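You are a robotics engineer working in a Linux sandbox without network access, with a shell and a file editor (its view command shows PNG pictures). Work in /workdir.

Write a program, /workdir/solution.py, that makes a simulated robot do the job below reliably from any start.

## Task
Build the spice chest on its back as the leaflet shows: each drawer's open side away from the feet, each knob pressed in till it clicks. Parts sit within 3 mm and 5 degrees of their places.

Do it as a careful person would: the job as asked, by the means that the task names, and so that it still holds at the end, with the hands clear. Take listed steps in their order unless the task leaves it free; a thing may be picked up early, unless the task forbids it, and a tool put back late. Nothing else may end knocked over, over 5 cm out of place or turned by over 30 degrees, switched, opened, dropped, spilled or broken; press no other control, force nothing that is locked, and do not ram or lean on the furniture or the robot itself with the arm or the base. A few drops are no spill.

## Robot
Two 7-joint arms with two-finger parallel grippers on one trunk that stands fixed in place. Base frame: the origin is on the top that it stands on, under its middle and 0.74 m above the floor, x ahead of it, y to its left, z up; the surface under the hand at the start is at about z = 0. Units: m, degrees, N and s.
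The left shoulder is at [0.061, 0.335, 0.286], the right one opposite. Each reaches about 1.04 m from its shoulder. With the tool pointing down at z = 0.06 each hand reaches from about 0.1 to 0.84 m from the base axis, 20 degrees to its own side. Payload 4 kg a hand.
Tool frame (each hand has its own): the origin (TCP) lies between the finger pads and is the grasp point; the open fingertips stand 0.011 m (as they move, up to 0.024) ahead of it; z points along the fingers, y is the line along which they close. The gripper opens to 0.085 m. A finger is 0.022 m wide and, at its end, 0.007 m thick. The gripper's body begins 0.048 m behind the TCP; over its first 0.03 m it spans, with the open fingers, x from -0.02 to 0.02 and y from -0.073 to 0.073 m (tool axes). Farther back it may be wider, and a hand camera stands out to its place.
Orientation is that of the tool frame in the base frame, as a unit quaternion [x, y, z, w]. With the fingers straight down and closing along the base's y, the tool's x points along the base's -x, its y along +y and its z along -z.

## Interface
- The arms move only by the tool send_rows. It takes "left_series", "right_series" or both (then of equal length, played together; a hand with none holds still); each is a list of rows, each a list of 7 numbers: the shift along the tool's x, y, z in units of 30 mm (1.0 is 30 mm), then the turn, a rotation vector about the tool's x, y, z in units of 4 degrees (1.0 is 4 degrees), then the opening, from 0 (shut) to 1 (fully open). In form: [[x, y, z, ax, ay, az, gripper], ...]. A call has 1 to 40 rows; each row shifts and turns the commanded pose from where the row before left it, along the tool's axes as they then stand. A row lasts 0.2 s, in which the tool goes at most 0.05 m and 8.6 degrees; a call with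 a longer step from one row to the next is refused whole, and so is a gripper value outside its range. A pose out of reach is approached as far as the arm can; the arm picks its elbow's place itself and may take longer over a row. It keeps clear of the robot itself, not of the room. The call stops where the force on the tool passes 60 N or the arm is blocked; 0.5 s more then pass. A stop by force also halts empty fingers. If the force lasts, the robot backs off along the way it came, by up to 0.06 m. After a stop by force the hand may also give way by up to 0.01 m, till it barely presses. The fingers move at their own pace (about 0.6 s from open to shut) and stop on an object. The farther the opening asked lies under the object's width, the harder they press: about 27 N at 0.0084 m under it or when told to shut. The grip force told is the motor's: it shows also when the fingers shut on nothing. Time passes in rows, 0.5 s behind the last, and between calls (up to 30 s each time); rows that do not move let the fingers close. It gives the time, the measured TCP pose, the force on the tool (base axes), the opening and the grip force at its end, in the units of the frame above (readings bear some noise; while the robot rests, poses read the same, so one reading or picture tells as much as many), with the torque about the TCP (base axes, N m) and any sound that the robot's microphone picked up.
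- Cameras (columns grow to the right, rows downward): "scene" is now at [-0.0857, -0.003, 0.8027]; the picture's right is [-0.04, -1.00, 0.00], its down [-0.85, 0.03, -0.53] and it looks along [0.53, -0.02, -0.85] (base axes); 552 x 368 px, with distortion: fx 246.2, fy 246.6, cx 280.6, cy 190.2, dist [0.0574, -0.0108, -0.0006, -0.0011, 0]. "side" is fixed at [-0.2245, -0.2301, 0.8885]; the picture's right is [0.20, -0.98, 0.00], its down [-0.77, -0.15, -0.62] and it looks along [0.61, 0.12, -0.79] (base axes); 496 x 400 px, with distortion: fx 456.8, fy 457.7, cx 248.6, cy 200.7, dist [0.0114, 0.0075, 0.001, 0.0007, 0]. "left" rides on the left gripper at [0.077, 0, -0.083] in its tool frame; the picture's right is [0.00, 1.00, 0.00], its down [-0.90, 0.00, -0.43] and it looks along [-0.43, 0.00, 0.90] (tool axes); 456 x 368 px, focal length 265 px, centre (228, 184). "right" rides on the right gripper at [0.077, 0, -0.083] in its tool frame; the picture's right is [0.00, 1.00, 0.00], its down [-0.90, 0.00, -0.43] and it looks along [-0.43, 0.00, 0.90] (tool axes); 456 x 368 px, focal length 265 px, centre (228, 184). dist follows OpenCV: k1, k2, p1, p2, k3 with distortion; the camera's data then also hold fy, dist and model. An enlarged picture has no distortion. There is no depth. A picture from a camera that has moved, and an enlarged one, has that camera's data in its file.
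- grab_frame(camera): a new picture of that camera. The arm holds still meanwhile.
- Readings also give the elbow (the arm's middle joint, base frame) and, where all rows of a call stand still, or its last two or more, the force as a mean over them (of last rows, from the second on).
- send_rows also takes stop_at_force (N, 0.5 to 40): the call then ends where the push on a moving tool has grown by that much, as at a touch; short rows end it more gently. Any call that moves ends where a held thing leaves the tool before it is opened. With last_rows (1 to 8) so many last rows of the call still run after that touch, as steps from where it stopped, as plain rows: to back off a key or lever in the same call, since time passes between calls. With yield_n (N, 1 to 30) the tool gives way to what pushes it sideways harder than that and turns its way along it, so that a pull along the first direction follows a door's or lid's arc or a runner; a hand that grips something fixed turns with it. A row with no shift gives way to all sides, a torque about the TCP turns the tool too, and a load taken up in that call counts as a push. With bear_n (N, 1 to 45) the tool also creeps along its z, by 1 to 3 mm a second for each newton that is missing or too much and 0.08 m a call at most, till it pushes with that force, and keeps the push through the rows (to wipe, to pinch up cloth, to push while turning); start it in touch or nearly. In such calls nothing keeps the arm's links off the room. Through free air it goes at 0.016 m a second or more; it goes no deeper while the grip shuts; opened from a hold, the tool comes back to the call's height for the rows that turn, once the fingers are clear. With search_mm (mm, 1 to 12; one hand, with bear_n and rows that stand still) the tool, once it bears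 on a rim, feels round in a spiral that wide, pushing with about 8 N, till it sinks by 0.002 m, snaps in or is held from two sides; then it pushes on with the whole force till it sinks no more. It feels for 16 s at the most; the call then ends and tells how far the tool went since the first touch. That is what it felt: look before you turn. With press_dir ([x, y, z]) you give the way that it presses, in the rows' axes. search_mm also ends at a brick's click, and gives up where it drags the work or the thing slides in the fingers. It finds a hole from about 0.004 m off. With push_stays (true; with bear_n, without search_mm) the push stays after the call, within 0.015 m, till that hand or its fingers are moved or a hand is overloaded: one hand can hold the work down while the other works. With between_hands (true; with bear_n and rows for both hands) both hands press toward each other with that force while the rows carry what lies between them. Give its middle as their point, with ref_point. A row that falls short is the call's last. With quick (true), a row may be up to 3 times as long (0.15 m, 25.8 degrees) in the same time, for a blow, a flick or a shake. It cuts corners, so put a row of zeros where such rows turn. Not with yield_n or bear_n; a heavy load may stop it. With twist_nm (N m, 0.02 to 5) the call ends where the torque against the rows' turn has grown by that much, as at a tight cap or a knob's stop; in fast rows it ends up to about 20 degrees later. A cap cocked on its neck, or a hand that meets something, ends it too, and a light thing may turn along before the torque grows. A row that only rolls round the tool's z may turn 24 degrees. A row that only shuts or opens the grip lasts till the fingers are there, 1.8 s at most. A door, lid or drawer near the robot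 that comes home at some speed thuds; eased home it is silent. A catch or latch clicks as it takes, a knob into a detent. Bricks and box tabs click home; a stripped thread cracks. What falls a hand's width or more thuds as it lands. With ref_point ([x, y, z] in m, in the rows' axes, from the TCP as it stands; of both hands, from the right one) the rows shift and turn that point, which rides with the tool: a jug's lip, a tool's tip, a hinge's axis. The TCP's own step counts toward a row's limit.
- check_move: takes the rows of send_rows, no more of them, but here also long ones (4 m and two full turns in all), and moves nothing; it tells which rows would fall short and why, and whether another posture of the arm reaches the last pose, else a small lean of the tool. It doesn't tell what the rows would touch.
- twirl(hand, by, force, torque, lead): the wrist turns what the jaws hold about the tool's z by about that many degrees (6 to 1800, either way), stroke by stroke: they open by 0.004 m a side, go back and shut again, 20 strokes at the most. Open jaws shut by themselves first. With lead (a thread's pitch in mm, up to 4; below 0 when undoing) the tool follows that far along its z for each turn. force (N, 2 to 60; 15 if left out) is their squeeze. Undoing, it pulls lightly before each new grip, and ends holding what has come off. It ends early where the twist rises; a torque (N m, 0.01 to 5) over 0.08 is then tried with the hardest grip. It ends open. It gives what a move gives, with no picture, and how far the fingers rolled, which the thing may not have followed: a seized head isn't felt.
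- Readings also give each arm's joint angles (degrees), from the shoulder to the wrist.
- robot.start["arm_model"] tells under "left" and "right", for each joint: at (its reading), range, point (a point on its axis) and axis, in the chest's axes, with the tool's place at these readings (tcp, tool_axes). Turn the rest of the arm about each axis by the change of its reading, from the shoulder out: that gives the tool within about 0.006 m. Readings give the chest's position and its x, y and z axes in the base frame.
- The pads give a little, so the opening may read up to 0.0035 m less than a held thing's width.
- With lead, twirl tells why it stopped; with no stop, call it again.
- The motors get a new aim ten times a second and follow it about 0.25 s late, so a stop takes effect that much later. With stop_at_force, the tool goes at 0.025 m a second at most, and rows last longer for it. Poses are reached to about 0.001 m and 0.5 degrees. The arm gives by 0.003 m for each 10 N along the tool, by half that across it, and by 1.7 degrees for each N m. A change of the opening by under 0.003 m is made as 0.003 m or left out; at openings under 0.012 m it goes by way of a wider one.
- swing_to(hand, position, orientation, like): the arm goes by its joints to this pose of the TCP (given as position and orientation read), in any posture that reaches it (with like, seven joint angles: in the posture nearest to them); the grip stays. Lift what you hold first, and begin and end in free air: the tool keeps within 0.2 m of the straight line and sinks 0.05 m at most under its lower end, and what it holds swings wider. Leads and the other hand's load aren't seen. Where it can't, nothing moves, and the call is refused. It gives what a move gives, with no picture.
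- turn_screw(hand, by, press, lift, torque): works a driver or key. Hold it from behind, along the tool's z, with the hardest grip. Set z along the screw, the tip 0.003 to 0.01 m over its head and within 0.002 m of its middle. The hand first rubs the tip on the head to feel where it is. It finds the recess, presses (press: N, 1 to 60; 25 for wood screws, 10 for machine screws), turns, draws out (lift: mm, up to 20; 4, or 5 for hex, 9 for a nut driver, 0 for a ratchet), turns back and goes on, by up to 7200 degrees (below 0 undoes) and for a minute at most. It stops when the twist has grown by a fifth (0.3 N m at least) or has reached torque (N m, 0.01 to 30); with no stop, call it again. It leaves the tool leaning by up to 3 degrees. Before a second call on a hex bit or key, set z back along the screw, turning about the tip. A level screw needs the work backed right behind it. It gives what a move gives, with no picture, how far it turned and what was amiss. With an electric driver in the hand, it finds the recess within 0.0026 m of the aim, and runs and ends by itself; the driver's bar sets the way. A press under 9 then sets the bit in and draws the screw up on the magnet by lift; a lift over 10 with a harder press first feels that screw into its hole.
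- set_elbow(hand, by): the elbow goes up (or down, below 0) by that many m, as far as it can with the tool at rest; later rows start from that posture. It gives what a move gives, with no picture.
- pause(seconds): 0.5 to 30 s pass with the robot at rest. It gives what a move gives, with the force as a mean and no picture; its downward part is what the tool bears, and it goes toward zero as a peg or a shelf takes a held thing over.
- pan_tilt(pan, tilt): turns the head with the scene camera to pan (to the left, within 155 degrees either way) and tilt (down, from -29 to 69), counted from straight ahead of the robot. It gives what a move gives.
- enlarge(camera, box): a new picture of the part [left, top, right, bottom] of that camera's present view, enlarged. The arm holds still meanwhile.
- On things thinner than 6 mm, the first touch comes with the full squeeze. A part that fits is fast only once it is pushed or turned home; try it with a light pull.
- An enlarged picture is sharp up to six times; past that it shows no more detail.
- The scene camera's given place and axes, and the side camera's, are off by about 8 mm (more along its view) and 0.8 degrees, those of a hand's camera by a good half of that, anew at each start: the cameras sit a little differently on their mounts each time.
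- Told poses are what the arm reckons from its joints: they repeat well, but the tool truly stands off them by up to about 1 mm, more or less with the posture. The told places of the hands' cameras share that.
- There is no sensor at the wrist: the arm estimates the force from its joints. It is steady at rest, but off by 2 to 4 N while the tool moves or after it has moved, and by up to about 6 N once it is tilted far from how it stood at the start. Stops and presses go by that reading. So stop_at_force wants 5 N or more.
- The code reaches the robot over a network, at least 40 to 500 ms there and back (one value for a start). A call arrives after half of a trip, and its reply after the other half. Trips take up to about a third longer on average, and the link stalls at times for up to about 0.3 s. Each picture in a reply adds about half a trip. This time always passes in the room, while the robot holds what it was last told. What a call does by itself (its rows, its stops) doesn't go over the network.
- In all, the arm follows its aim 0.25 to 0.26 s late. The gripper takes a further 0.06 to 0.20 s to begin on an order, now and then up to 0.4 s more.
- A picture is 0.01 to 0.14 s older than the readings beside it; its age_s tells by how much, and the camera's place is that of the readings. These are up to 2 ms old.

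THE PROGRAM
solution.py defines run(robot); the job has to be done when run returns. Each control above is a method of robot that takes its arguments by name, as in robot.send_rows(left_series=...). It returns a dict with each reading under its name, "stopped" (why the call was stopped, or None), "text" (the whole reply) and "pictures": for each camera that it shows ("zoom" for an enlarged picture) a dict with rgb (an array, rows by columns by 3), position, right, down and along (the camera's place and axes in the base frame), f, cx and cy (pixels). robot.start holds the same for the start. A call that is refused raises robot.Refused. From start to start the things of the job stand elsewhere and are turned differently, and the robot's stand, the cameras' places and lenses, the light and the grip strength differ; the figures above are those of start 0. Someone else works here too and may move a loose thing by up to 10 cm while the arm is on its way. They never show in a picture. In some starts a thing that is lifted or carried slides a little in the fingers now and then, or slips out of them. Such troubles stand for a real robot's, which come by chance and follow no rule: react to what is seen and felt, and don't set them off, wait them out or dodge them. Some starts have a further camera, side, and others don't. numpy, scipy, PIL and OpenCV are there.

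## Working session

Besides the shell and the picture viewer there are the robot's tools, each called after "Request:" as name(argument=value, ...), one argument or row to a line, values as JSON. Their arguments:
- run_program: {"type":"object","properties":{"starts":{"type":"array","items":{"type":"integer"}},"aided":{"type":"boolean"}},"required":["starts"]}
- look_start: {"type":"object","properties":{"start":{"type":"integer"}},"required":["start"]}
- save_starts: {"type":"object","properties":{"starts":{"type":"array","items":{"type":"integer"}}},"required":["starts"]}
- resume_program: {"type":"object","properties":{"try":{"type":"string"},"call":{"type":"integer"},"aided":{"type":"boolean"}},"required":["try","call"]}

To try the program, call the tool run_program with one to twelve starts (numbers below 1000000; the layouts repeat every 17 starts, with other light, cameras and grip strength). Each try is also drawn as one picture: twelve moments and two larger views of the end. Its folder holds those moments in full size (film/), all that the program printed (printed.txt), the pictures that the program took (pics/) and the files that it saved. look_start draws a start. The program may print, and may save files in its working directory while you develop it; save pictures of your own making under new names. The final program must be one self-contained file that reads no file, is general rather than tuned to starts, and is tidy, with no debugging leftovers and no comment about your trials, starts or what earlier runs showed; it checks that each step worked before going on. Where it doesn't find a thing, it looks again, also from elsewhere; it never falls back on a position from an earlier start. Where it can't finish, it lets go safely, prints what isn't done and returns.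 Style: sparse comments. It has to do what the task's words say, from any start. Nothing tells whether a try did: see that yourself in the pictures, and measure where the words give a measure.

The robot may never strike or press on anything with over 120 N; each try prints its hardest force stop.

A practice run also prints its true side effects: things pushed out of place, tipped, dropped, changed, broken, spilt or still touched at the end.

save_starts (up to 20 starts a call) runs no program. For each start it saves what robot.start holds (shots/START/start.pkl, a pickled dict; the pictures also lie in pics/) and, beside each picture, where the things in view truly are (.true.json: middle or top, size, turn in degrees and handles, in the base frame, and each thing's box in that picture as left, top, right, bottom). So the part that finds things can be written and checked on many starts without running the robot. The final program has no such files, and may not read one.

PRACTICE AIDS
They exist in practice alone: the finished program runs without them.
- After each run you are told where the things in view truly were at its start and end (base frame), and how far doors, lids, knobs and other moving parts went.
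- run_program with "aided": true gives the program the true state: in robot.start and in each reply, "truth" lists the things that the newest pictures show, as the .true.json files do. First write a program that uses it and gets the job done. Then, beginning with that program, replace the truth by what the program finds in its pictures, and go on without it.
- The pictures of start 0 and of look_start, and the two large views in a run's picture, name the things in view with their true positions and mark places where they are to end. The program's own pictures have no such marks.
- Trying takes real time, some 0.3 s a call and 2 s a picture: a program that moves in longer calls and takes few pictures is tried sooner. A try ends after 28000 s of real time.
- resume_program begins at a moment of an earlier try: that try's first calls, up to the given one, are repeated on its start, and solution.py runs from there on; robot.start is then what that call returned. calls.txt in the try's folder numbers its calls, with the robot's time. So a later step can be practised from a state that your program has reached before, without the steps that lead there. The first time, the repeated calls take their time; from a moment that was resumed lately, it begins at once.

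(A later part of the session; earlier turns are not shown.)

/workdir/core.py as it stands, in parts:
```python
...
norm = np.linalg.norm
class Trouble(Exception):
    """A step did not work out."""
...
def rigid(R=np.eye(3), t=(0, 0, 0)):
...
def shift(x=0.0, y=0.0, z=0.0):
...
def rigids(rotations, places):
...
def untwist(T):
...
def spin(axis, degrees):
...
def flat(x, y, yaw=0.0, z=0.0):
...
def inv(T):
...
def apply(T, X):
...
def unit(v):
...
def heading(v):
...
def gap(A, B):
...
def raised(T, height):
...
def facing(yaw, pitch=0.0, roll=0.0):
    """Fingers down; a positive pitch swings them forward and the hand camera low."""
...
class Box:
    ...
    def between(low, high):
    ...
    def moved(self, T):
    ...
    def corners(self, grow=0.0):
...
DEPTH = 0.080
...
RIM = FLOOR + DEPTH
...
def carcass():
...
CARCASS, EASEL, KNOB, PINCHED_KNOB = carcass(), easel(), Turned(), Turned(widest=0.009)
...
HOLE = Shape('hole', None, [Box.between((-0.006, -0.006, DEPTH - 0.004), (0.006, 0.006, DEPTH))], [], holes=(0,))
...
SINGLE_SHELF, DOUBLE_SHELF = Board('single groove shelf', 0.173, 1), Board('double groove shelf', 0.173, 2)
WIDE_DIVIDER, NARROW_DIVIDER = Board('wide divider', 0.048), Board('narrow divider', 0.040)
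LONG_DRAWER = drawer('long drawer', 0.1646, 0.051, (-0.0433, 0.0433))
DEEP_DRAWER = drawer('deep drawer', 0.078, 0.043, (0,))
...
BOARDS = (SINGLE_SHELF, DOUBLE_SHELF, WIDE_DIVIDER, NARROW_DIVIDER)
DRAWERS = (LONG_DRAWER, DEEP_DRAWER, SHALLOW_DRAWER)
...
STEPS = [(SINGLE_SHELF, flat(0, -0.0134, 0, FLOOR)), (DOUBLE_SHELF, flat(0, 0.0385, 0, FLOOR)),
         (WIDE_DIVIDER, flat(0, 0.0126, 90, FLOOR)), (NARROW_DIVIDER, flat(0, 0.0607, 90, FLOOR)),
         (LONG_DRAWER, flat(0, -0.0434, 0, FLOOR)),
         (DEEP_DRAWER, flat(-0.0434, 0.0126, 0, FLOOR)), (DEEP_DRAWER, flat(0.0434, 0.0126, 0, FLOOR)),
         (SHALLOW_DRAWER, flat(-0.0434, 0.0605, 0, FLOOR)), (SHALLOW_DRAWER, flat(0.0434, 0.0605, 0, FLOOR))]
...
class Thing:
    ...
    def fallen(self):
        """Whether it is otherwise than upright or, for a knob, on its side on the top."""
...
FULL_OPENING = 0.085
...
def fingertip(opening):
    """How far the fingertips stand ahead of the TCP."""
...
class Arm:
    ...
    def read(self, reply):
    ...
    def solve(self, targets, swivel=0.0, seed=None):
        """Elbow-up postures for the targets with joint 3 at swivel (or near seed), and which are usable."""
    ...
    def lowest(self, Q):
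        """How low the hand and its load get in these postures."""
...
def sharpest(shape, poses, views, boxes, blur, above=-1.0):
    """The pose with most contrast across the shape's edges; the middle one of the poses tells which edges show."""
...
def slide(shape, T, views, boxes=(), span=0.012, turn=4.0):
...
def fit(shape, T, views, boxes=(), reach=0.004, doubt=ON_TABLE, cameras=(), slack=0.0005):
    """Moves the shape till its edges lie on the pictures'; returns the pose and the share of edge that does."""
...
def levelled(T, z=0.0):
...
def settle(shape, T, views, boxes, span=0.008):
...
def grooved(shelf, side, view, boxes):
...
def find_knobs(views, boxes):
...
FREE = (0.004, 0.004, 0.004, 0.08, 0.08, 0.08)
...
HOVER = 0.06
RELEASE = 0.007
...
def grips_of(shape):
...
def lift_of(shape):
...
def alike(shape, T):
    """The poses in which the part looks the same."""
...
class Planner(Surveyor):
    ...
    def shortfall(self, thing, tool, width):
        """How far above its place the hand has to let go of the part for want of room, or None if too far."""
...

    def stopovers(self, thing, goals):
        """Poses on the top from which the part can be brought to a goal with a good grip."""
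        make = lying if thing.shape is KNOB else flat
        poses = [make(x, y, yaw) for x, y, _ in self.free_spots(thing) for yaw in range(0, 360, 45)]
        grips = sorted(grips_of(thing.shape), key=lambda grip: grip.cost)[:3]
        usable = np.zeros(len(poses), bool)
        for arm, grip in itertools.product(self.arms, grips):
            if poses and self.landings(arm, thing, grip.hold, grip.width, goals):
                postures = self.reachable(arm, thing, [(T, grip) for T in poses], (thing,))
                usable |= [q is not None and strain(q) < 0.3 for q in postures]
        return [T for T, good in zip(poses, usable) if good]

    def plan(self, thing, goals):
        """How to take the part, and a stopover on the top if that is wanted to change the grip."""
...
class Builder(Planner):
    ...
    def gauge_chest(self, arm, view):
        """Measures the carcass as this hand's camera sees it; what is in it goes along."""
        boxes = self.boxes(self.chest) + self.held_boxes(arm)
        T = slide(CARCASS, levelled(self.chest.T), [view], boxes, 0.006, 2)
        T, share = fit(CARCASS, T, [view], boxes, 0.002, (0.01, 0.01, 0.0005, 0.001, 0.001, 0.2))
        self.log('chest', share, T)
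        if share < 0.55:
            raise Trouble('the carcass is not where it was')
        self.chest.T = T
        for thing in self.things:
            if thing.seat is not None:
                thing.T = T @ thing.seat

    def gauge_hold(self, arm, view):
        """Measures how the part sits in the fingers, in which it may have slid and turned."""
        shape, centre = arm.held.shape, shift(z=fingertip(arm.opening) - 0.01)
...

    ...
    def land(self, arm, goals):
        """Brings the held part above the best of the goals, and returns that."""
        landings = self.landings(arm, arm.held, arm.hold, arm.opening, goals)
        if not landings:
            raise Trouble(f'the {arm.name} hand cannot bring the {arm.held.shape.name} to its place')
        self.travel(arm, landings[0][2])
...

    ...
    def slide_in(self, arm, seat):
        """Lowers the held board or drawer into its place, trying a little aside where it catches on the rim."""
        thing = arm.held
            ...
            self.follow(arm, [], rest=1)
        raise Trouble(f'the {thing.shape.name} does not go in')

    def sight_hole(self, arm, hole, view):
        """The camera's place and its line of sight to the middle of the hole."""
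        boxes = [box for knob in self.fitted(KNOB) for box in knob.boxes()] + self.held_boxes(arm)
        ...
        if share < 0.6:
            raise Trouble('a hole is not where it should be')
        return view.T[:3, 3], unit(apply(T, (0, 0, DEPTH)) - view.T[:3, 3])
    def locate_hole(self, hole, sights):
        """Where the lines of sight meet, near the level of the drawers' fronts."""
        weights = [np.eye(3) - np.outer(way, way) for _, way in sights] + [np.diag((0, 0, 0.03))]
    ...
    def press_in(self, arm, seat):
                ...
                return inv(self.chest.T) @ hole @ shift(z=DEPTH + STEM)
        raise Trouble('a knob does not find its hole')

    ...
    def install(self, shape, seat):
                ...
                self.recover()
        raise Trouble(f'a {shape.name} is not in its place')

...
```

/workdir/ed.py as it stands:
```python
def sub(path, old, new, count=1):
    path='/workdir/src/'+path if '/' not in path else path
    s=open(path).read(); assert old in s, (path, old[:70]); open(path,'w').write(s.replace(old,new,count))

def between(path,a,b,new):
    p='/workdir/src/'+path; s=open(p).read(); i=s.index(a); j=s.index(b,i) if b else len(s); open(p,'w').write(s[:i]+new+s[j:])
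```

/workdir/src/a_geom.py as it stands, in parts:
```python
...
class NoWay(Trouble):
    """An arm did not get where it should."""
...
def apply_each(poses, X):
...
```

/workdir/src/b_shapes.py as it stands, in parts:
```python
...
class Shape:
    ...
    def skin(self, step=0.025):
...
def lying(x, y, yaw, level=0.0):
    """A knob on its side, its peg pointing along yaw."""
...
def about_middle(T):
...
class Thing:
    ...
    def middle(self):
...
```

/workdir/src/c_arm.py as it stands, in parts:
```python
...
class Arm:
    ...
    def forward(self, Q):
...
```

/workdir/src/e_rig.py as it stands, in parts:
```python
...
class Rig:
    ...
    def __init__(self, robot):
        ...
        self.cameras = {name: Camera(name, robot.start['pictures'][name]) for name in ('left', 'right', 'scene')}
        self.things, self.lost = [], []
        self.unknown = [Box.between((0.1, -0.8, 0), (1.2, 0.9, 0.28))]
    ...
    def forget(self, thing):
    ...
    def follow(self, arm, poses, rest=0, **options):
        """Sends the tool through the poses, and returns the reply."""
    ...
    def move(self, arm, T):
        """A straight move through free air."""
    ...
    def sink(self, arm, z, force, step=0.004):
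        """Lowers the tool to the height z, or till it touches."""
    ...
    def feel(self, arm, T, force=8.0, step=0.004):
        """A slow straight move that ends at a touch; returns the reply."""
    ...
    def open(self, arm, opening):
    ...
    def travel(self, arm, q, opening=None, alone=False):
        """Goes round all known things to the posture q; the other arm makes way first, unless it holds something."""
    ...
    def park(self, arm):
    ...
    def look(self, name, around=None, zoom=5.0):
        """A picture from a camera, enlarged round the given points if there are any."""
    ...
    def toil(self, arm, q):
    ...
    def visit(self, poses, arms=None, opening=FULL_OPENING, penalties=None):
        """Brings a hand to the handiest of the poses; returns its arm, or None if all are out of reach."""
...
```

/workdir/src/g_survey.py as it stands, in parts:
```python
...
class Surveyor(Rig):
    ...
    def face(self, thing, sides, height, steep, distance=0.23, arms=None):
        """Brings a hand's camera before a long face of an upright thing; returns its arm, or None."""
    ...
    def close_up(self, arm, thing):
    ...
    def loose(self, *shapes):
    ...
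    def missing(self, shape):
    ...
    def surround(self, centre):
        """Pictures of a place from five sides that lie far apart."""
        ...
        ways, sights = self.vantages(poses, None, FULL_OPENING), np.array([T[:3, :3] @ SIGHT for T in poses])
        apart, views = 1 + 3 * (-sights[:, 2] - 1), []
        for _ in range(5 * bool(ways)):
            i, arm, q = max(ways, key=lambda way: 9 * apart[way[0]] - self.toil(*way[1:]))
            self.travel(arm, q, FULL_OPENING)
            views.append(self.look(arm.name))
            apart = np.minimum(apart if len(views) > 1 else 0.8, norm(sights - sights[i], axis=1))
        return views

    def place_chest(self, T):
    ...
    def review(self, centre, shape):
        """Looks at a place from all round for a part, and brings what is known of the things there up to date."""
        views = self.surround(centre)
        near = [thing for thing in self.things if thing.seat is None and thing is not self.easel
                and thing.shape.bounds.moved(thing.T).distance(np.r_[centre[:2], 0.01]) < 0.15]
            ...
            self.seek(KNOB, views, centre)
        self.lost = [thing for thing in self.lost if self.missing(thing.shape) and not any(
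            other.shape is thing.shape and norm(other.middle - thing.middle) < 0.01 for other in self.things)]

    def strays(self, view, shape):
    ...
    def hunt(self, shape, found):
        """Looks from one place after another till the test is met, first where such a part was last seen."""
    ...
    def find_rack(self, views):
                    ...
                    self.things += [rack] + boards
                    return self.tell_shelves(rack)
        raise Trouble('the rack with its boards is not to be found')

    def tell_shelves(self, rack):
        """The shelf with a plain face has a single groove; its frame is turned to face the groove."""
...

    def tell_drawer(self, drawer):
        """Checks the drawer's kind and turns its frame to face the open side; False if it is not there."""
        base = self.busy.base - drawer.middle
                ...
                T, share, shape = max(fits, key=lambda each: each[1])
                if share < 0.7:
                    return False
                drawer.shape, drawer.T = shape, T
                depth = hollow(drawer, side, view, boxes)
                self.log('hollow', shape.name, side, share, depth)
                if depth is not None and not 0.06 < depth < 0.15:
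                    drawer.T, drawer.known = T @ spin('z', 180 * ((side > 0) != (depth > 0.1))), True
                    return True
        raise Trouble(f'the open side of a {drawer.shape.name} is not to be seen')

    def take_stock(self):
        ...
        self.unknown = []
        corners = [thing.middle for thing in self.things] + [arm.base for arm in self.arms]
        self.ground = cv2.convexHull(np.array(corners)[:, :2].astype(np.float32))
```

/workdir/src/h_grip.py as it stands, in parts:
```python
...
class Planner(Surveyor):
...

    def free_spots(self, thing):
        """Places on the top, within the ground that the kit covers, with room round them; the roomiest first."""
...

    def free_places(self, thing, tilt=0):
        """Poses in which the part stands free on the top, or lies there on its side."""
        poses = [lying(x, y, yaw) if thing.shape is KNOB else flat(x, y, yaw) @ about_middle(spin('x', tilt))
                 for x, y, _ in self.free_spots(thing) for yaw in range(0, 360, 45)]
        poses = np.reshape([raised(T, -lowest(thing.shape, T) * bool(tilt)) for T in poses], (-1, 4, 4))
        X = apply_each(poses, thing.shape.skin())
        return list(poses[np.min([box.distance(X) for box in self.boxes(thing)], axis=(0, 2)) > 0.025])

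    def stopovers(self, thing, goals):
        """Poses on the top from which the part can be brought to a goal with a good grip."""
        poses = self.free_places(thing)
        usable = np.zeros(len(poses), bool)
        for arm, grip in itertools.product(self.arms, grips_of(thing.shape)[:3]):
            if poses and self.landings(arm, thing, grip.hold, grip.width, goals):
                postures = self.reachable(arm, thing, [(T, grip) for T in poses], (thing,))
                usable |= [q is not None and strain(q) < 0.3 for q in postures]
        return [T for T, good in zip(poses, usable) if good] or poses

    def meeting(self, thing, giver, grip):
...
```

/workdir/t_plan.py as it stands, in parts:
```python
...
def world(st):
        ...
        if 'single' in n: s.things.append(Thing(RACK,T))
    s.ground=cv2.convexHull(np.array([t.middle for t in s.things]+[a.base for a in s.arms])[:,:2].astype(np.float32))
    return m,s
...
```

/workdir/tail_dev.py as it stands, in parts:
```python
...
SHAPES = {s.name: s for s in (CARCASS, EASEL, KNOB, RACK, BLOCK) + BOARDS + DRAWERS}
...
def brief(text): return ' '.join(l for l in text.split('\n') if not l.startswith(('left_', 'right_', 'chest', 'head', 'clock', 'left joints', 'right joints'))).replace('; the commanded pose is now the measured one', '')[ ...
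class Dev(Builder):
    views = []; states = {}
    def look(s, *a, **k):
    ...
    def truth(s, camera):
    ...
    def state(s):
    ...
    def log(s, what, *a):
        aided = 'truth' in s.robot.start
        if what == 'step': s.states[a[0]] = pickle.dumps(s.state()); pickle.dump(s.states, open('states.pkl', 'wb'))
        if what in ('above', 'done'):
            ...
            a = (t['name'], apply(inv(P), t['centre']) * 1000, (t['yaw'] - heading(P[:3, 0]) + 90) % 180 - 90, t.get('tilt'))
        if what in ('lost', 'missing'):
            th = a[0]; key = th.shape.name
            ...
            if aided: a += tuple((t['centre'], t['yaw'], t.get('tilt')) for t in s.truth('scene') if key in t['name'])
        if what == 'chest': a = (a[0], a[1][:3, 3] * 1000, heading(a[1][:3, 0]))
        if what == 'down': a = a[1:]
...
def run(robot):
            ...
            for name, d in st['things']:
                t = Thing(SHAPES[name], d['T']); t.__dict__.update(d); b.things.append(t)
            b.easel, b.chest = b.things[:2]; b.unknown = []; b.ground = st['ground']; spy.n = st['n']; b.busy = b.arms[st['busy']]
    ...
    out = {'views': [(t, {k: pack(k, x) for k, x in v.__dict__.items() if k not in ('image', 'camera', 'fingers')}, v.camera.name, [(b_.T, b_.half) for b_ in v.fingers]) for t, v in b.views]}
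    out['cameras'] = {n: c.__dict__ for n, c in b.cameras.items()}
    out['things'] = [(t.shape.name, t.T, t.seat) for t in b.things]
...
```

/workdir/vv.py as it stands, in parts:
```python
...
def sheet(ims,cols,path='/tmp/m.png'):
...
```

```bash
cd /workdir; python3 - <<'E'
from ed import *
between('g_survey.py','    def tell_shelves(self, rack):','    def tell_drawer','''    def tell_shelves(self, first):
        """The shelf with a plain face has a single groove; its frame is turned to face the groove."""
        shelves = sorted(self.loose(SINGLE_SHELF, DOUBLE_SHELF), key=lambda each: norm(each.middle - first))
        for steep, shelf, side in itertools.product((24, 14), [each for each in shelves if not each.fallen], (1, -1)):
            arm = self.face(shelf, [side], 0.06, steep)
            if arm:
                view, boxes = self.close_up(arm, shelf), self.boxes(shelf)
                T, share = settle(shelf.shape, levelled(shelf.T, shelf.T[2, 3]), [view], boxes, 0.006)
                depth = grooved(Thing(shelf.shape, T), side, view, boxes)
                self.log('groove', side, share, depth)
                if share > 0.6 and depth is not None and depth < 0.08:
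                    for each in shelves:
                        each.shape, each.known = SINGLE_SHELF if each is shelf else DOUBLE_SHELF, True
                    shelf.T = T @ spin('z', 180 * (side > 0))
                    return
        raise Trouble('the shelves cannot be told apart')

''')
sub('g_survey.py','self.tell_shelves(rack)','self.tell_shelves(rack.middle)')
sub('g_survey.py','''        """Checks the drawer's kind and turns its frame to face the open side; False if it is not there."""''','''        """Checks the drawer's kind and turns its frame to face the open side."""''')
sub('g_survey.py','''                if share < 0.7:
                    return False
''','''                if share < 0.7:
                    self.forget(drawer)
                    raise Trouble(f'a {shape.name} is not where it was')
''')
sub('g_survey.py','''(depth > 0.1))), True
                    return True
''','''(depth > 0.1))), True
                    return
''')
sub('g_survey.py','''        apart, views = 1 + 3 * (-sights[:, 2] - 1), []
        for _ in range(5 * bool(ways)):
            i, arm, q = max(ways, key=lambda way: 9 * apart[way[0]] - self.toil(*way[1:]))
            self.travel(arm, q, FULL_OPENING)
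            views.append(self.look(arm.name))
            apart = np.minimum(apart if len(views) > 1 else 0.8, norm(sights - sights[i], axis=1))
        return views
''','''        novelty, views = 1 + 3 * (-sights[:, 2] - 1), []
        for n in range(5 * bool(ways)):
            i, arm, q = max(ways, key=lambda way: 9 * novelty[way[0]] - self.toil(*way[1:]))
            novelty = np.minimum(novelty if n else 0.8, norm(sights - sights[i], axis=1))
            with contextlib.suppress(NoWay):
                self.travel(arm, q, FULL_OPENING)
                views.append(self.look(arm.name))
        return views
''')
sub('g_survey.py','''        views = self.surround(centre)
        near =''','''        self.unknown.append(Box(flat(*centre[:2]), (0.17, 0.17, 0.19)))
        try:
            views = self.surround(centre)
        finally:
            self.unknown.pop()
        near =''')
sub('g_survey.py','''        self.lost = [thing for thing in self.lost if self.missing(thing.shape) and not any(
            other.shape is thing.shape and norm(other.middle - thing.middle) < 0.01 for other in self.things)]
''','''        self.recognise()

    def recognise(self):
        """A part that stands just under where a lost one was last is that one, and faces the same way."""
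        for old, thing, turn in itertools.product(list(self.lost), self.things, (0, 180)):
            T = thing.T @ spin('z', turn)
            if old in self.lost and old.shape is thing.shape and norm((old.middle - thing.middle)[:2]) < 0.015:
                if thing.shape is KNOB or gap(old.T, T)[1] < 20:
                    self.lost.remove(old)
                    thing.failures = old.failures
                    if old.known and not thing.known:
                        thing.T, thing.known = T, True
        self.lost = [thing for thing in self.lost if self.missing(thing.shape)]
''')
E
cat > src/i_build.py <<'E'


# ---------------------------------------------------------------- handling a part

PEG = 0.009
STEM = 0.016
PECKS = np.array([(0, 0), (0, 0), (1, 0), (-1, 0), (0, 1), (0, -1), (2, 0), (-2, 0)])
ON_CARCASS = (0.01, 0.01, 0.0005, 0.001, 0.001, 0.2)


class Handler(Planner):
    def held_boxes(self):
        return [box for arm in self.arms if arm.held for box in arm.held.boxes()]

    def gauge_hold(self, arm, views):
        """Measures how the part sits in the fingers, in which it may have slid and turned."""
        shape, centre, boxes = arm.held.shape, shift(z=fingertip(arm.opening) - 0.01), self.boxes()
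        if shape is KNOB:
            shape, doubt, spans, blur = PINCHED_KNOB, (0.002, 0.0005, 0.002, 0.01, 0.1, 0.001), (0.006, 0.006, 30), 0.0005
        else:
            turns = 0.012 + 0.02 * abs(arm.hold[1, :3]) - 0.008 * abs(arm.hold[1, [1, 2, 0]])
            doubt, spans, blur = np.r_[0.003, 0.003, 0.003, turns], (0.02, 0.02, 20), 0.0015
        T, share = fit(shape, arm.T @ arm.hold, views, boxes, 0.002, doubt, slack=0.0005)
        first = share
        if share < 0.85:
            slides = np.array(list(itertools.product(*[np.linspace(-span, span, 21) for span in spans])))
            slides = rigids(Rotation.from_euler('y', slides[:, 2:], degrees=True), slides[:, [0, 2, 1]] * (1, 0, 1))
            other = sharpest(shape, arm.T @ centre @ slides @ inv(centre) @ arm.hold, views, boxes, blur)
            other = fit(shape, other, views, boxes, 2 * blur, doubt, slack=0.0005)
            T, share = other if other[1] > share + 0.12 else (T, share)
        self.log('hold', len(views), share, untwist(inv(arm.T @ arm.hold) @ T) * (1000, 1000, 1000, 57, 57, 57), first)
        if share > 0.45:
            arm.hold, arm.held.T = inv(arm.T) @ T, T
        return share

    def sight(self, arm, thing):
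        """Measures the part from where the hand hovers, and forgets it if it is not there."""
        shape, boxes, giver = thing.shape, self.boxes(thing), self.other(arm)
        view = self.look(arm.name, shape.bounds.moved(thing.T).corners(0.02))
        if thing.fallen:
            T, share = fit(shape, thing.T, [view], boxes, 0.003, np.multiply(FREE, 0.3), slack=0.0008)
        elif shape is KNOB:
            knobs = [knob for knob in find_knobs([view], boxes) if norm(knob.middle - thing.middle) < 0.02]
            T, share = (knobs[0].T, 1.0) if knobs else (thing.T, 0.0)
        else:
            T, share = settle(shape, levelled(thing.T, thing.T[2, 3]), [view], boxes, 0.006)
        self.log('sight', share, untwist(inv(thing.T) @ T) * (1000, 1000, 1000, 57, 57, 57))
        if share > 0.55:
            thing.T = T
            giver.hold = inv(giver.T) @ T
        elif giver.held is not thing:
            self.forget(thing)
            raise Trouble(f'a {shape.name} is not where it was')

    def pick(self, thing, arm, grip, q):
        """Takes the part from where it is, be that the other hand; False if it stands otherwise than planned for."""
        self.travel(arm, q, grip.opening)
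        self.follow(arm, [], rest=1)
        planned, giver = thing.T, self.other(arm)
        self.sight(arm, thing)
        distance, angle = gap(planned, thing.T)
        if distance > 0.005 or angle > 8:
            return False
        T = thing.T @ grip.T
        thing.failures.append(grip.T)
        self.centre(arm, T @ shift(z=-0.035), (0, 0, 0.035))
        self.feel(arm, T)
        if gap(arm.T, T)[0] < 0.003:
            self.open(arm, 0)
        self.log('grip', arm.opening, grip.width, untwist(inv(T) @ arm.T) * (1000, 1000, 1000, 57, 57, 57))
        if not -0.004 - 0.005 * grip.rough < arm.opening - grip.width < 0.003:
            self.open(arm, grip.opening)
            self.move(arm, T @ shift(z=-HOVER))
            if giver.held is not thing:
                self.forget(thing)
            raise Trouble(f'the {arm.name} hand did not get hold of a {thing.shape.name}')
        thing.failures.pop()
        lift = lift_of(thing)
        arm.held, arm.hold = thing, grip.hold
        if giver.held is thing:
            self.let_go(giver)
            self.move(giver, giver.T @ shift(z=-HOVER))
        else:
            self.move(arm, raised(T, lift))
        return True

    def let_go(self, arm):
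        arm.held = None
        self.open(arm, arm.opening + RELEASE + 0.002)

    def land(self, arm, goals):
        """Brings the held part above the best of the goals, and returns that."""
        landings = self.landings(arm, arm.held, arm.hold, arm.opening, goals)
        if not landings:
            raise NoWay(f'the {arm.name} hand cannot bring the {arm.held.shape.name} to its place')
        self.travel(arm, landings[0][2])
        self.follow(arm, [], rest=1)
        return landings[0][1]

    def watch(self, arm):
        """The camera that sees the held part from the side: the other hand's, brought there, or else the head's."""
        thing, camera = arm.held, self.cameras['scene']
        watcher = self.face(thing, (1, -1), 0.02, 55, 0.36, [self.other(arm)])
        self.busy = arm
        return watcher.name if watcher else camera.name

    def set_down(self, arm, goals):
        thing, goal = arm.held, self.land(arm, goals)
        if thing.shape in BOARDS and goal[2, 2] > 0.9:
            side = self.watch(arm)
            views = [self.look(arm.name), self.look(side, thing.shape.bounds.moved(thing.T).corners(0.03))]
            self.gauge_hold(arm, views[:1 + (side != 'scene')])
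        T = goal @ inv(arm.hold)
        self.move(arm, raised(T, 0.025))
        self.sink(arm, T[2, 3] - 0.002, 6, 0.002)
        self.log('set down', (arm.T[:3, 3] - T[:3, 3]) * 1000, arm.force)
        self.let_go(arm)
        thing.T, thing.relaid = goal, True
        self.move(arm, arm.T @ shift(z=-0.04))

    def put_aside(self, arm):
        """Leaves the held part on a free place, or failing that where it is."""
        thing = arm.held
        self.move(arm, raised(arm.T, max(0.125 - lowest(thing.shape, thing.T), 0)))
        for tilt in (0, 90, -90):
            with contextlib.suppress(NoWay):
                return self.set_down(arm, self.free_places(thing, tilt))
        self.sink(arm, arm.T[2, 3] - min(lowest(thing.shape, thing.T), arm.lowest(arm.q[None])), 6)
        self.let_go(arm)
        self.forget(thing)

    def withdraw(self):
        """Empties both hands and takes them up, clear of anything that may have fallen."""
        for arm in sorted(self.arms, key=lambda each: bool(each.held)):
            for _ in range(2):
                with contextlib.suppress(Trouble):
                    if arm.held:
                        self.put_aside(arm)
                    if not self.other(arm).held:
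                        self.move(arm, raised(arm.T, max(0.22 - arm.lowest(arm.q[None]), 0)))
                    break


# ---------------------------------------------------------------- building

class Builder(Handler):
    def see_chest(self, view):
        boxes = self.boxes(self.chest) + self.held_boxes()
        T = slide(CARCASS, levelled(self.chest.T), [view], boxes, 0.006, 2)
        T, share = fit(CARCASS, T, [view], boxes, 0.002, ON_CARCASS)
        self.log('chest', share, T)
        return T if share > 0.55 else None

    def gauge_chest(self, view):
        """Measures the carcass as this camera sees it; what is in it goes along."""
        T = self.see_chest(view)
        if T is None:
            self.doubted.append(self.chest)
            raise Trouble('the carcass is not where it was')
        self.place_chest(T)

    def side_view(self, name, thing):
        """A picture of the part and the carcass, its camera's place made to agree with the carcass."""
        view = self.look(name, np.vstack([each.shape.bounds.moved(each.T).corners(0.012) for each in (thing, self.chest)]))
        T = self.see_chest(view)
        if T is not None:
            view.told = self.chest.T @ inv(T) @ view.told
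        return [view] * (T is not None)

    def gauge(self, arm, side):
        """Measures the carcass and the held part, with the help of a camera at the side if there is one."""
        view = self.look(arm.name)
        self.gauge_chest(view)
        return self.gauge_hold(arm, [view] + (self.side_view(side, arm.held) if side else []))

    def slide_in(self, arm, seat):
        """Lowers the held board or drawer into its place, trying a little aside where it catches on the rim."""
        thing, side = arm.held, None
        for n, peck in enumerate(PECKS):
            home = lambda: self.chest.T @ seat @ shift(*0.0009 * peck) @ inv(arm.hold)
            if not side and (n or thing.shape in BOARDS or self.gauge(arm, None) < 0.7):
                side = self.watch(arm)
                self.gauge(arm, side)
            self.move(arm, raised(home(), DEPTH + 0.009))
            self.follow(arm, [], rest=1)
            self.gauge(arm, side)
            T = home()
            self.centre(arm, raised(T, DEPTH + 0.006), arm.hold[:3, 3])
            self.log('above', arm, seat)
            self.sink(arm, T[2, 3] + DEPTH - 0.009, 6, 0.001)
            self.log('down', '', (arm.T[:3, 3] - T[:3, 3]) * 1000, arm.force)
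            if arm.T[2, 3] < T[2, 3] + DEPTH - 0.006:
                if side:
                    self.gauge(arm, side)
                if gap(T, home())[1] < 1.2 and abs(T[2, 3] - home()[2, 3]) < 0.003:
                    rise = self.shortfall(thing, T, arm.opening, 0.04) or -0.002
                    for force in (10, 12):
                        if arm.T[2, 3] > T[2, 3] + max(rise, 0) + 0.002:
                            self.sink(arm, T[2, 3] + rise, force)
                            self.log('down', '', rise, (arm.T[:3, 3] - T[:3, 3]) * 1000, arm.force)
                    return side
            self.move(arm, raised(arm.T, T[2, 3] + DEPTH + 0.035 - arm.T[2, 3]))
            self.follow(arm, [], rest=1)
            if side:
                self.gauge(arm, side)
        raise Trouble(f'the {thing.shape.name} does not go in')

    def is_home(self, arm, thing, seat, side):
        """Whether the pictures show the board or drawer down in its place."""
        view, T = self.look(arm.name), self.chest.T @ seat
        self.gauge_chest(view)
        views = [view] + (self.side_view(side, Thing(thing.shape, T)) if side else [])
        T, share = fit(thing.shape, self.chest.T @ seat, views, self.boxes(thing), 0.002,
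                       (0.001, 0.001, 0.002, 0.003, 0.02, 0.01), slack=0.0007)
        self.log('home', share, untwist(inv(self.chest.T @ seat) @ T) * (1000, 1000, 1000, 57, 57, 57))
        return share > 0.55 and max(np.divide(gap(self.chest.T @ seat, T), (0.0025, 2))) < 1

    def sight_hole(self, hole, view):
        """The camera's place and its line of sight to the middle of the hole."""
        boxes = [box for knob in self.fitted(KNOB) for box in knob.boxes()] + self.held_boxes()
        T = slide(HOLE, hole, [view], boxes, 0.006, 0)
        T, share = fit(HOLE, T, [view], boxes, 0.0015, (0.005, 0.005, 0.001, 1e-5, 1e-5, 1e-5), slack=0.0003)
        self.log('hole', share, (T[:3, 3] - hole[:3, 3]) * 1000)
        if share < 0.6:
            self.doubted.append(self.chest)
            raise Trouble('a hole is not where it should be')
        return view.T[:3, 3], unit(apply(T, (0, 0, DEPTH)) - view.T[:3, 3])

    def locate_hole(self, hole, sights):
        """Where the lines of sight meet, near the level of the drawers' fronts."""
        weights = [np.eye(3) - np.outer(way, way) for _, way in sights] + [np.diag((0, 0, 0.03))]
        points = [eye for eye, _ in sights] + [(0, 0, RIM)]
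        mouth = np.linalg.solve(sum(weights), sum(W @ point for W, point in zip(weights, points)))
        self.log('mouth', mouth * 1000)
        return rigid(hole[:3, :3], mouth - (0, 0, DEPTH))

    def peg_in(self, arm, seat):
        """Sets the held knob's peg in its hole; returns the knob's place as found."""
        hole = self.chest.T @ seat @ shift(z=-DEPTH - STEM)
        close = lambda T, shape: shape.bounds.moved(T).corners(0.005)
        self.gauge_hold(arm, [self.look(arm.name, close(arm.held.T, KNOB))])
        steep = self.sight_hole(hole, self.look(arm.name, close(hole, HOLE)))
        hole = self.locate_hole(hole, [steep])
        home = lambda: hole @ shift(z=DEPTH + STEM) @ inv(arm.hold)
        for peck in PECKS:
            self.move(arm, raised(home(), PEG + 0.007))
            self.follow(arm, [], rest=1)
            view = self.look(arm.name, np.vstack([close(hole, HOLE), close(arm.held.T, KNOB)]))
            self.gauge_hold(arm, [view])
            hole = self.locate_hole(hole, [steep, self.sight_hole(hole, view)])
            T = shift(*apply(spin('z', heading(steep[1])), (*0.0012 * peck, 0))) @ home()
            self.centre(arm, raised(T, PEG + 0.003), apply(arm.hold, (0, 0, -STEM - PEG)))
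            self.log('above', arm, seat)
            for force, left in ((6, PEG - 0.0006), (10, PEG - 0.004)):
                if arm.T[2, 3] > T[2, 3] + PEG - 0.004:
                    self.sink(arm, T[2, 3] + 0.002, force, 0.001)
                    self.log('down', '', (arm.T[:3, 3] - T[:3, 3]) * 1000, arm.force)
                if arm.T[2, 3] > T[2, 3] + left:
                    break
            else:
                return inv(self.chest.T) @ hole @ shift(z=DEPTH + STEM)
        raise Trouble('a knob does not find its hole')

    def thumb(self, spot, travel, force):
        """Presses on the spot with shut fingertips; returns how high they came to rest."""
        poses = [shift(*spot) @ facing(yaw) @ shift(z=-fingertip(0) - 0.02) for yaw in range(0, 360, 30)]
        arm = self.visit(poses, opening=0.0)
        if arm is None:
            raise Trouble('no hand can press there')
        T = shift(*spot) @ facing(heading(-arm.T[:3, 0])) @ shift(z=-fingertip(0))
        self.centre(arm, raised(T, 0.008), (0, 0, fingertip(0)))
        self.sink(arm, T[2, 3] - travel, force, 0.001)
        height = arm.T[2, 3] - fingertip(0)
        self.log('thumb', (arm.T[:3, 3] - T[:3, 3]) * 1000, arm.force, self.heard)
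        self.move(arm, raised(T, 0.04))
        return height

    def click(self, knob, seat):
        """Presses a knob that stands in its hole till it clicks."""
        top = apply(self.chest.T @ seat, (0, 0, 0.007))
        for force in (25, 32, 40):
            if self.heard.rfind('snap') <= self.heard.rfind('pop'):
                self.thumb(top, 0.012, force)
        return self.heard.rfind('snap') > self.heard.rfind('pop')

    def insert(self, arm, seat):
        thing, self.heard = arm.held, ''
        seat = inv(self.chest.T) @ self.land(arm, alike(thing.shape, self.chest.T @ seat))
        if thing.shape is KNOB:
            seat = self.peg_in(arm, seat)
        else:
            side = self.slide_in(arm, seat)
        self.let_go(arm)
        self.move(arm, raised(arm.T, max(0.06, 0.16 - arm.T[2, 3])))
        home = False
        try:
            home = self.click(thing, seat) if thing.shape is KNOB else self.is_home(arm, thing, seat, side)
        finally:
            if not home:
                self.forget(thing)
        if home:
            thing.seat, thing.T = seat, self.chest.T @ seat
        self.log('done', arm, seat)

    def fitted(self, *shapes):
        return [thing for thing in self.things if thing.shape in shapes and thing.seat is not None]

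    def filled(self, shape, seat):
        return any(norm((thing.seat - seat)[:3, 3]) < 0.01 for thing in self.fitted(shape))

    def push_home(self, thing, seat):
        """Deals with a part that is in its place already, or part way in; False if it is not."""
        for goal in alike(thing.shape, self.chest.T @ seat) if thing.known else ():
            foot, angle = apply(inv(goal), thing.T[:3, 3]), gap(goal, thing.T)[1]
            self.log('push', foot * 1000, angle)
            if norm(foot[:2]) < 0.0025 and foot[2] < 0.002 and angle < (8 if thing.shape is KNOB else 2):
                thing.seat, thing.T = inv(self.chest.T) @ goal, goal
                return True
            if thing.shape is not KNOB and norm(foot[:2]) < 0.004 and foot[2] < 0.06 and angle < 6 and self.pushes < 4:
                ends = apply(thing.T, [(side * (thing.shape.half[0] - 0.02), 0, DEPTH) for side in (-1, 1)])
                spot = max(ends, key=lambda end: end[2]) if angle > 0.7 else ends.mean(0)
                self.pushes += 1
                self.thumb(spot, min(spot[2] - RIM + 0.002, np.ptp(ends[:, 2]) + 0.003 + (angle <= 0.7)), 18)
                self.forget(thing)
                return True
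        return False

    def advance(self, shape, seat):
        """Does the next thing that brings such a part nearer to its place."""
        distance = lambda thing: norm(thing.middle - apply(self.chest.T @ seat, (0, 0, 0)))
        thing = min(self.loose(shape), key=lambda each: (not each.fallen, not each.relaid, distance(each)))
        if not thing.known and not thing.fallen:
            return self.tell_drawer(thing) if shape in DRAWERS else self.tell_shelves(thing.middle)
        if not any(arm.held for arm in self.arms) and self.push_home(thing, seat):
            return
        way = self.plan(thing, alike(shape, self.chest.T @ seat))
        self.log('plan', shape.name, way.arm.name, way.grip.cost, way.arm.caution,
                 'stopover' * (way.stopover is not None), 'meeting' * (way.meeting is not None))
        if self.pick(thing, way.arm, way.grip, way.q):
            if way.meeting is not None:
                self.travel(way.arm, way.meeting)
                self.gauge_hold(way.arm, [self.look(way.arm.name)])
            elif way.stopover is not None:
                self.set_down(way.arm, [way.stopover])
            else:
                self.insert(way.arm, seat)

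    def install(self, shape, seat):
        troubles, self.pushes = [], 0
        for _ in range(40):
            if self.filled(shape, seat) or len(troubles) > 9:
                break
            while self.doubted:
                self.review(self.doubted.pop().middle, shape)
            self.hunt(shape, lambda: self.loose(shape) and not (self.lost and self.missing(shape)))
            try:
                self.advance(shape, seat)
            except Trouble as trouble:
                self.log('TROUBLE', trouble)
                troubles.append(trouble)
                self.withdraw()
        if not self.filled(shape, seat):
            raise Trouble(f'a {shape.name} is not in its place' + ''.join(f': {last}' for last in troubles[-1:]))

    def build(self):
        self.take_stock()
        self.finish(0)

    def finish(self, first, last=None):
        knobs = [(KNOB, seat @ shift(x, 0, DEPTH + STEM)) for shape, seat in STEPS for x in shape.holes]
        for n, (shape, seat) in list(enumerate(STEPS + knobs))[first:last]:
            self.log('step', n)
            self.install(shape, seat)
        for arm in self.arms:
            self.park(arm)
E
python3 - <<'E'
from ed import *
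sub('e_rig.py','self.things, self.lost = [], []','self.things, self.lost, self.doubted = [], [], []')
s=open('tail_dev.py').read()
a=s.index("        if what in ('lost', 'missing'):"); b=s.index("        if what == 'chest'")
s=s[:a]+'''        if what == 'seek':
            a = (a[0].name, tellT(a[0], a[1])) + a[2:]
        if what in ('review', 'TROUBLE') and aided and s.lost:
            a += ('lost', [(t.shape.name, tellT(t.shape, t.T)) for t in s.lost])
            if what == 'review': a += tuple((t['name'], t['centre'], t['yaw'], t.get('tilt')) for t in s.truth('scene') if any(x.shape.name in t['name'] for x in s.lost))
'''+s[b:]
s=s.replace("class Dev(Builder):","""def tellT(shape, T): return ((Thing(shape, T).middle * 1000).round(0).tolist(), round(heading(T[:3, 0])), round(np.degrees(np.arccos(np.clip(T[2, 2], -1, 1)))))
def setting(name, default=None): return open('/workdir/' + name).read().strip() if os.path.exists('/workdir/' + name) else default
class Dev(Builder):
    def finish(s, first, last=None): return super().finish(first, int(setting('dev_last', 99)))""")
s=s.replace("""        if what == 'step': s.states""","""        if what == 'review': s.reviews.append((s.robot.n, a, s.state()))
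        if what == 'step': s.states""").replace("views = []; states = {}","views = []; states = {}; reviews = []")
s=s.replace("    out['cameras'] =","    out['reviews'] = b.reviews\n    out['cameras'] =")
s=s.replace("t = Thing(SHAPES[name], d['T']); t.__dict__.update(d); b.things.append(t)","t = Thing(SHAPES[name], d['T']); t.__dict__.update(d); t.known |= t.shape not in DRAWERS and '.failures' and 'failures' not in d; b.things.append(t)")
s=s.replace("t.known |= t.shape not in DRAWERS and '.failures' and 'failures' not in d;","t.known = t.known or (t.shape not in DRAWERS and 'failures' not in d);")
open('tail_dev.py','w').write(s)
E
echo 4 > dev_last; cat dev_truth; ./build.sh tail_dev.py; python3 -c "
from core import *
import time
for sh in (SINGLE_SHELF,WIDE_DIVIDER,LONG_DRAWER,DEEP_DRAWER,KNOB):
    t=time.time(); print(sh.name,len(grips_of(sh,True)),len(grips_of(sh)),time.time()-t)
"
```

```text
single groove shelf 3108 70 0.22808051109313965
wide divider 1804 28 0.27152514457702637
long drawer 1128 210 0.27115893363952637
deep drawer 930 56 0.314727783203125
knob 1872 162 0.13285541534423828
```

```bash
cd /workdir; cat > t_fall.py <<'E'
from t_plan import *
Planner.log=lambda s,*a:None
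for st in map(int,sys.argv[1:]):
    m,s=world(st); rng=np.random.default_rng(st)
    for shape in (DOUBLE_SHELF,WIDE_DIVIDER,DEEP_DRAWER,LONG_DRAWER):
        th=s.loose(shape)[0]; seat=[se for sh,se in STEPS if sh is shape][0]; T0=th.T
        pl=s.free_places(th,90); th.T=pl[rng.integers(len(pl))]; t0=time.time()
        try:
            w=s.plan(th,alike(shape,s.chest.T@seat)); out=(w.arm.name,round(w.grip.cost,1),w.grip.width,w.stopover is not None,w.meeting is not None and np.degrees(w.meeting).round(),w.arm.caution,round(time.time()-t0,1))
            if w.meeting is not None:
                a=w.arm; q0,TT=a.q,a.T; a.q=w.meeting; a.T=a.forward(a.q[None])[0][0]; a.opening=w.grip.width; a.held,a.hold=th,w.grip.hold; th.T=a.T@a.hold
                try: w2=s.plan(th,alike(shape,s.chest.T@seat)); out+=(w2.arm.name,round(w2.grip.cost,1),w2.stopover is not None,np.degrees(w2.q).round())
                except Trouble as e: out+=(e,)
                a.held=None; a.q,a.T,a.opening=q0,TT,.085
        except Trouble as e: out=(e,round(time.time()-t0,1))
        print(st,shape.name,th.middle.round(2),*out,flush=True); th.T=T0
E
export OPENBLAS_NUM_THREADS=1; timeout 500 python3 t_fall.py 0 3
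```

```text
0 double groove shelf [0.32 0.08 0.42] left 5.8 0.08 False [ 55. -28.   0. 126.  26.  32. -81.] 1.0 2.0 right 5.0 False [  18.   -5.    0.   99.  -51.   70. -150.]
0 wide divider [ 0.48 -0.05  0.36] left 4.8 0.048 False [ 19.  23.   0.  81. -47.  71.  91.] 1.0 2.9 right 2.0 False [ 11. -14.   0. 118. -45.  38.  -3.]
0 deep drawer [0.6  0.   0.33] left 4.9 0.078 False [ 10.  42.   0.  54. -44.  87.  87.] 1.0 4.2 right 0.0 True [  3.  32.   0.  63. -47.  84.  -7.]
0 long drawer [ 0.54 -0.17  0.32] left 5.3 0.08 False [ 29.  35.   0.  68. -45.  60. -11.] 1.0 2.4 right 5.0 True [-16.  30.   0.  67. -44.  95.   2.]Traceback (most recent call last):
  File "/workdir/t_fall.py", line 7, in <module>
    pl=s.free_places(th,90); th.T=pl[rng.integers(len(pl))]; t0=time.time()
                                     ~~~~~~~~~~~~^^^^^^^^^
  File "numpy/random/_generator.pyx", line 677, in numpy.random._generator.Generator.integers
  File "numpy/random/_bounded_integers.pyx", line 1334, in numpy.random._bounded_integers._rand_int64
ValueError: high <= 0
```

```bash
cd /workdir; python3 - <<'E'
from vv import *
ims=[np.array(Image.open(glob.glob(f'shots/{s}/pics/*scene.png')[0]).convert('RGB')) for s in (1,2,3,5,6,9,10,12,13)]
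sheet(ims,3)
E
```

```text
(no output)
```

View /tmp/m.png

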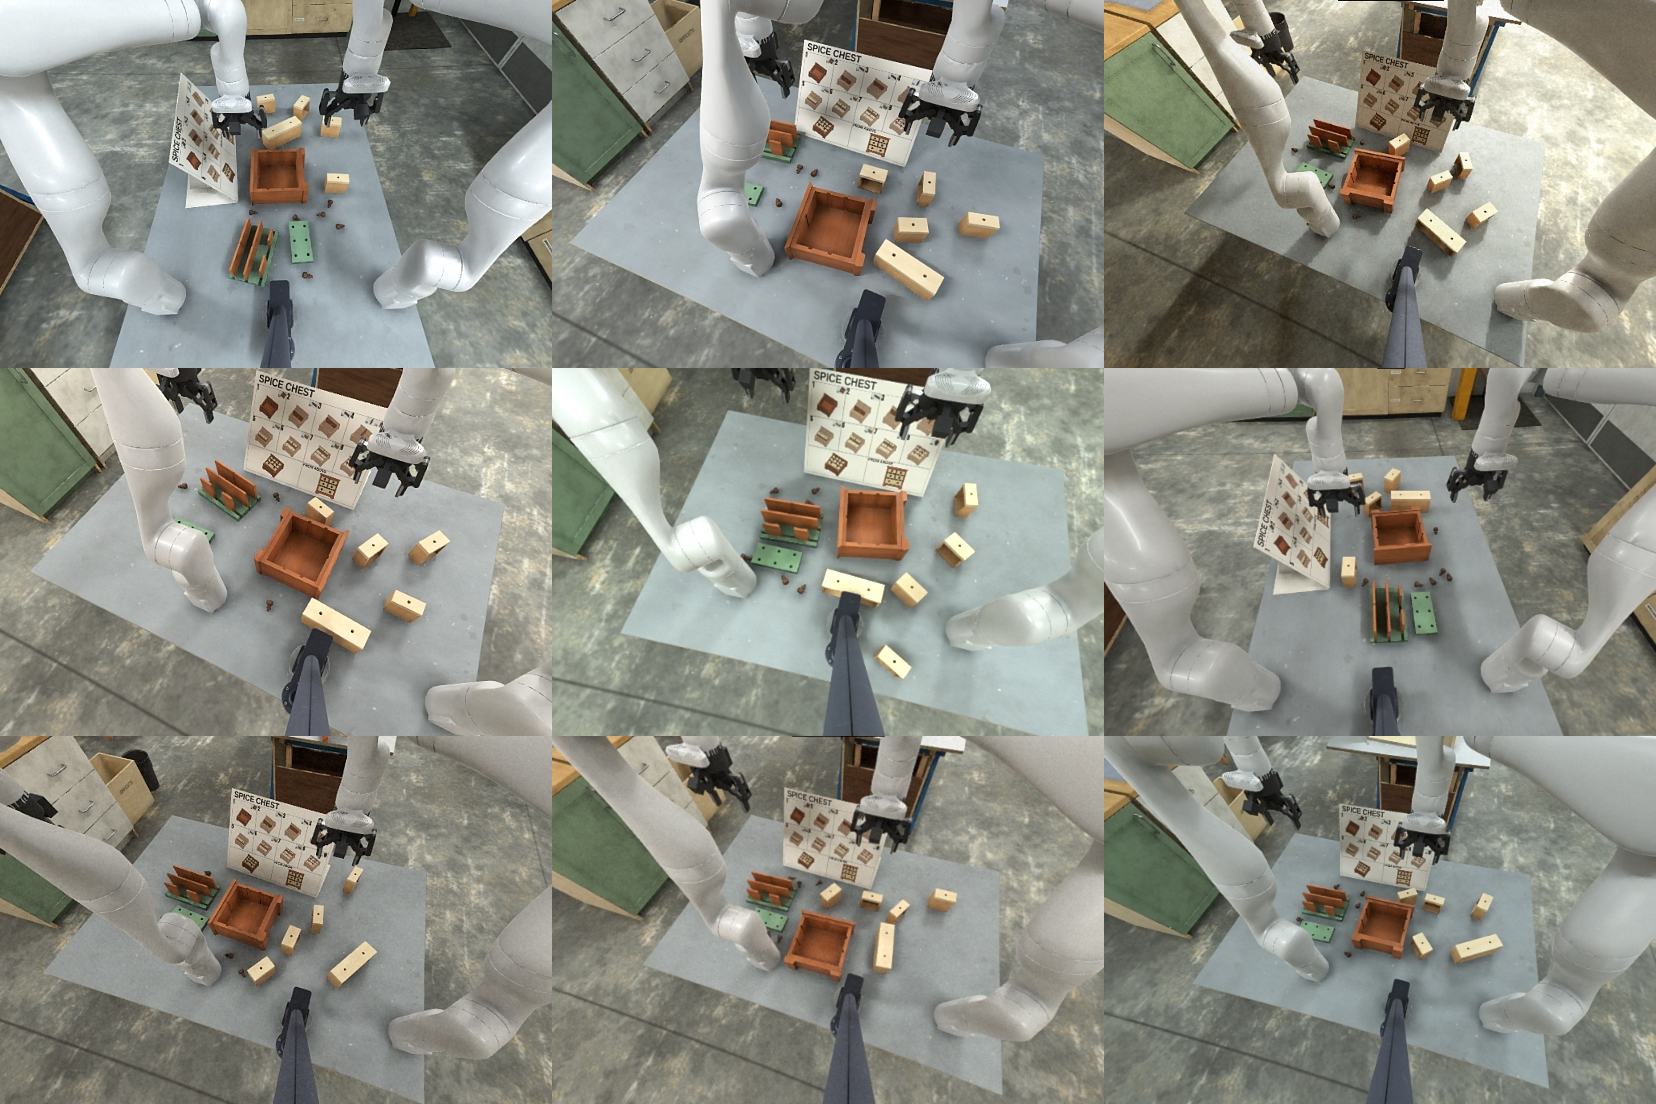

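```bash
cd /workdir; python3 - <<'E'
from ed import *
between('h_grip.py','    def free_spots','    def stopovers','''    def free_places(self, thing, tilt=0):
        """The roomiest poses in which the part stands, or lies on its side, within the ground that the kit covers."""
        T = lying(0, 0, 0) if thing.shape is KNOB else about_middle(spin('x', tilt))
        T = raised(T, -lowest(thing.shape, T) * bool(tilt))
        spots = [(x, y) for x in np.arange(0.15, 0.7, 0.025) for y in np.arange(-0.45, 0.6, 0.025)
                 if cv2.pointPolygonTest(self.ground, (x, y), True) > 0.01]
        places = np.array([(x, y, yaw) for x, y in spots for yaw in range(0, 360, 30)])
        poses = rigids(Rotation.from_euler('z', places[:, 2:], degrees=True), places * (1, 1, 0)) @ T
        X = apply_each(poses, thing.shape.skin(0.05))
        room = np.min([box.distance(X) for box in self.boxes(thing)]
                      + [norm((X - arm.base)[..., :2], axis=2) - 0.12 for arm in self.arms], axis=(0, 2))
        kept = []
        for i in np.argsort(0.1 * norm(poses[:, :3, 3] - self.chest.middle, axis=1) - np.minimum(room, 0.07)):
            if room[i] > 0.02 and len(kept) < 64 and (norm((places[kept] - places[i]) / (0.08, 0.08, 45), axis=1) > 1).all():
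                kept.append(i)
        return list(poses[kept])

''')
sub('g_survey.py','''        corners = [thing.middle for thing in self.things] + [arm.base for arm in self.arms]
        self.ground = cv2.convexHull(np.array(corners)[:, :2].astype(np.float32))''','''        corners = np.vstack([box.corners() for box in self.boxes()] + [arm.base for arm in self.arms])
        self.ground = cv2.convexHull(corners[corners[:, 2] < 0.01, :2].astype(np.float32))''')
s=open('t_plan.py').read().replace("s.ground=cv2.convexHull(np.array([t.middle for t in s.things]+[a.base for a in s.arms])[:,:2].astype(np.float32))","c=np.vstack([b.corners() for b in s.boxes()]+[a.base for a in s.arms]); s.ground=cv2.convexHull(c[c[:,2]<.01,:2].astype(np.float32))").replace("    s.ground=","    for t in s.things: t.known=True\n    s.ground=") if False else open('t_plan.py').read().replace("s.ground=cv2.convexHull(np.array([t.middle for t in s.things]+[a.base for a in s.arms])[:,:2].astype(np.float32))","[setattr(t,'known',True) for t in s.things]; c=np.vstack([b.corners() for b in s.boxes()]+[a.base for a in s.arms]); s.ground=cv2.convexHull(c[c[:,2]<.01,:2].astype(np.float32))")
open('t_plan.py','w').write(s)
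E
./build.sh tail_dev.py; export OPENBLAS_NUM_THREADS=1; (timeout 500 python3 t_fall.py 3 10 12 > /tmp/a.txt 2>&1 &  timeout 500 python3 t_plan.py 0 2 6 10 13 > /tmp/b.txt 2>&1; wait); cat /tmp/a.txt /tmp/b.txt
```

```text
3 double groove shelf [ 0.35 -0.02  0.37] left 7.0 0.08 False [ 22.  20.   0.  83. -42.  81.  10.] 1.0 3.1 right 0.0 False [ 10. -20.   0. 117. -46.  61. 162.]
3 wide divider [ 0.48 -0.05  0.36] left 4.8 0.048 False [ 19.  23.   0.  81. -47.  71. -89.] 1.0 2.6 right 0.0 False [ -2.  11.   0.  87. -45.  82.   3.]
3 deep drawer [0.25 0.5  0.02] right 6.1 0.078 True False 1.0 3.8
3 long drawer [0.39 0.01 0.42] left 5.0 0.08 False [ 34. -10.   0. 108. -22.  41. -37.] 1.0 4.3 right 6.0 False [  -2.   -8.    0.  108.  -57.   78. -146.]
10 double groove shelf [ 0.39 -0.15  0.4 ] left 7.3 0.08 False [ 33.  22.   0.  77. -41.  62. -30.] 1.0 3.3 right 0.0 False [-16.  15.   0.  77. -43. 111.  13.]
10 wide divider [0.47 0.08 0.36] left 4.8 0.048 False [  2.  28.   0.  77. -46.  93.  94.] 1.0 2.5 right 1.0 False [ 22.   9.   0.  87. -37.  62. -29.]
10 deep drawer [0.49 0.17 0.32] left 4.9 0.078 False [ -9.  29.   0.  83. -44.  92. 115.] 1.0 4.1 right 1.0 False [ 23.  35.   0.  58. -46.  84. -25.]
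10 long drawer [0.34 0.14 0.35] left 5.3 0.08 False [ -9.   9.   0. 106. -42.  90.  30.] 1.0 4.8 right 5.0 True [ 44.  -3.   0. 103. -32.  49. -29.]
12 double groove shelf [ 0.52 -0.15  0.33] left 5.8 0.08 False [ 32.  31.   0.  71. -35.  59. -46.] 1.0 3.9 right 6.0 False [-15.  34.   0.  64. -46. 108.  20.]
12 wide divider [0.33 0.04 0.37] left 4.8 0.048 False [  7.   8.   0. 106. -50.  82. -41.] 1.0 2.5 right 0.0 False [ 80. -16.   0. 112.  38.  53.  59.]
12 deep drawer [ 0.48 -0.15  0.02] right 6.4 0.078 True False 1.0 3.0
12 long drawer [0.37 0.07 0.39] left 5.6 0.08 False [   4.    7.    0.   98.  -45.   84. -145.] 1.0 5.0 right 5.0 False [ 44. -16.   0. 110.  -9.  37. 122.]
Traceback (most recent call last):
  File "/workdir/t_plan.py", line 28, in <module>
    th=s.loose(shape)[0]; out.append(show(s,th,alike(shape,s.chest.T@seat))); th.seat=seat; th.T=s.chest.T@seat
                                     ~~~~^^^^^^^^^^^^^^^^^^^^^^^^^^^^^^^^^^
  File "/workdir/t_plan.py", line 21, in show
    (arm,g,q),stop=s.plan(th,goals); s.busy=arm
    ^^^^^^^^^^^^^^
ValueError: too many values to unpack (expected 2)
```

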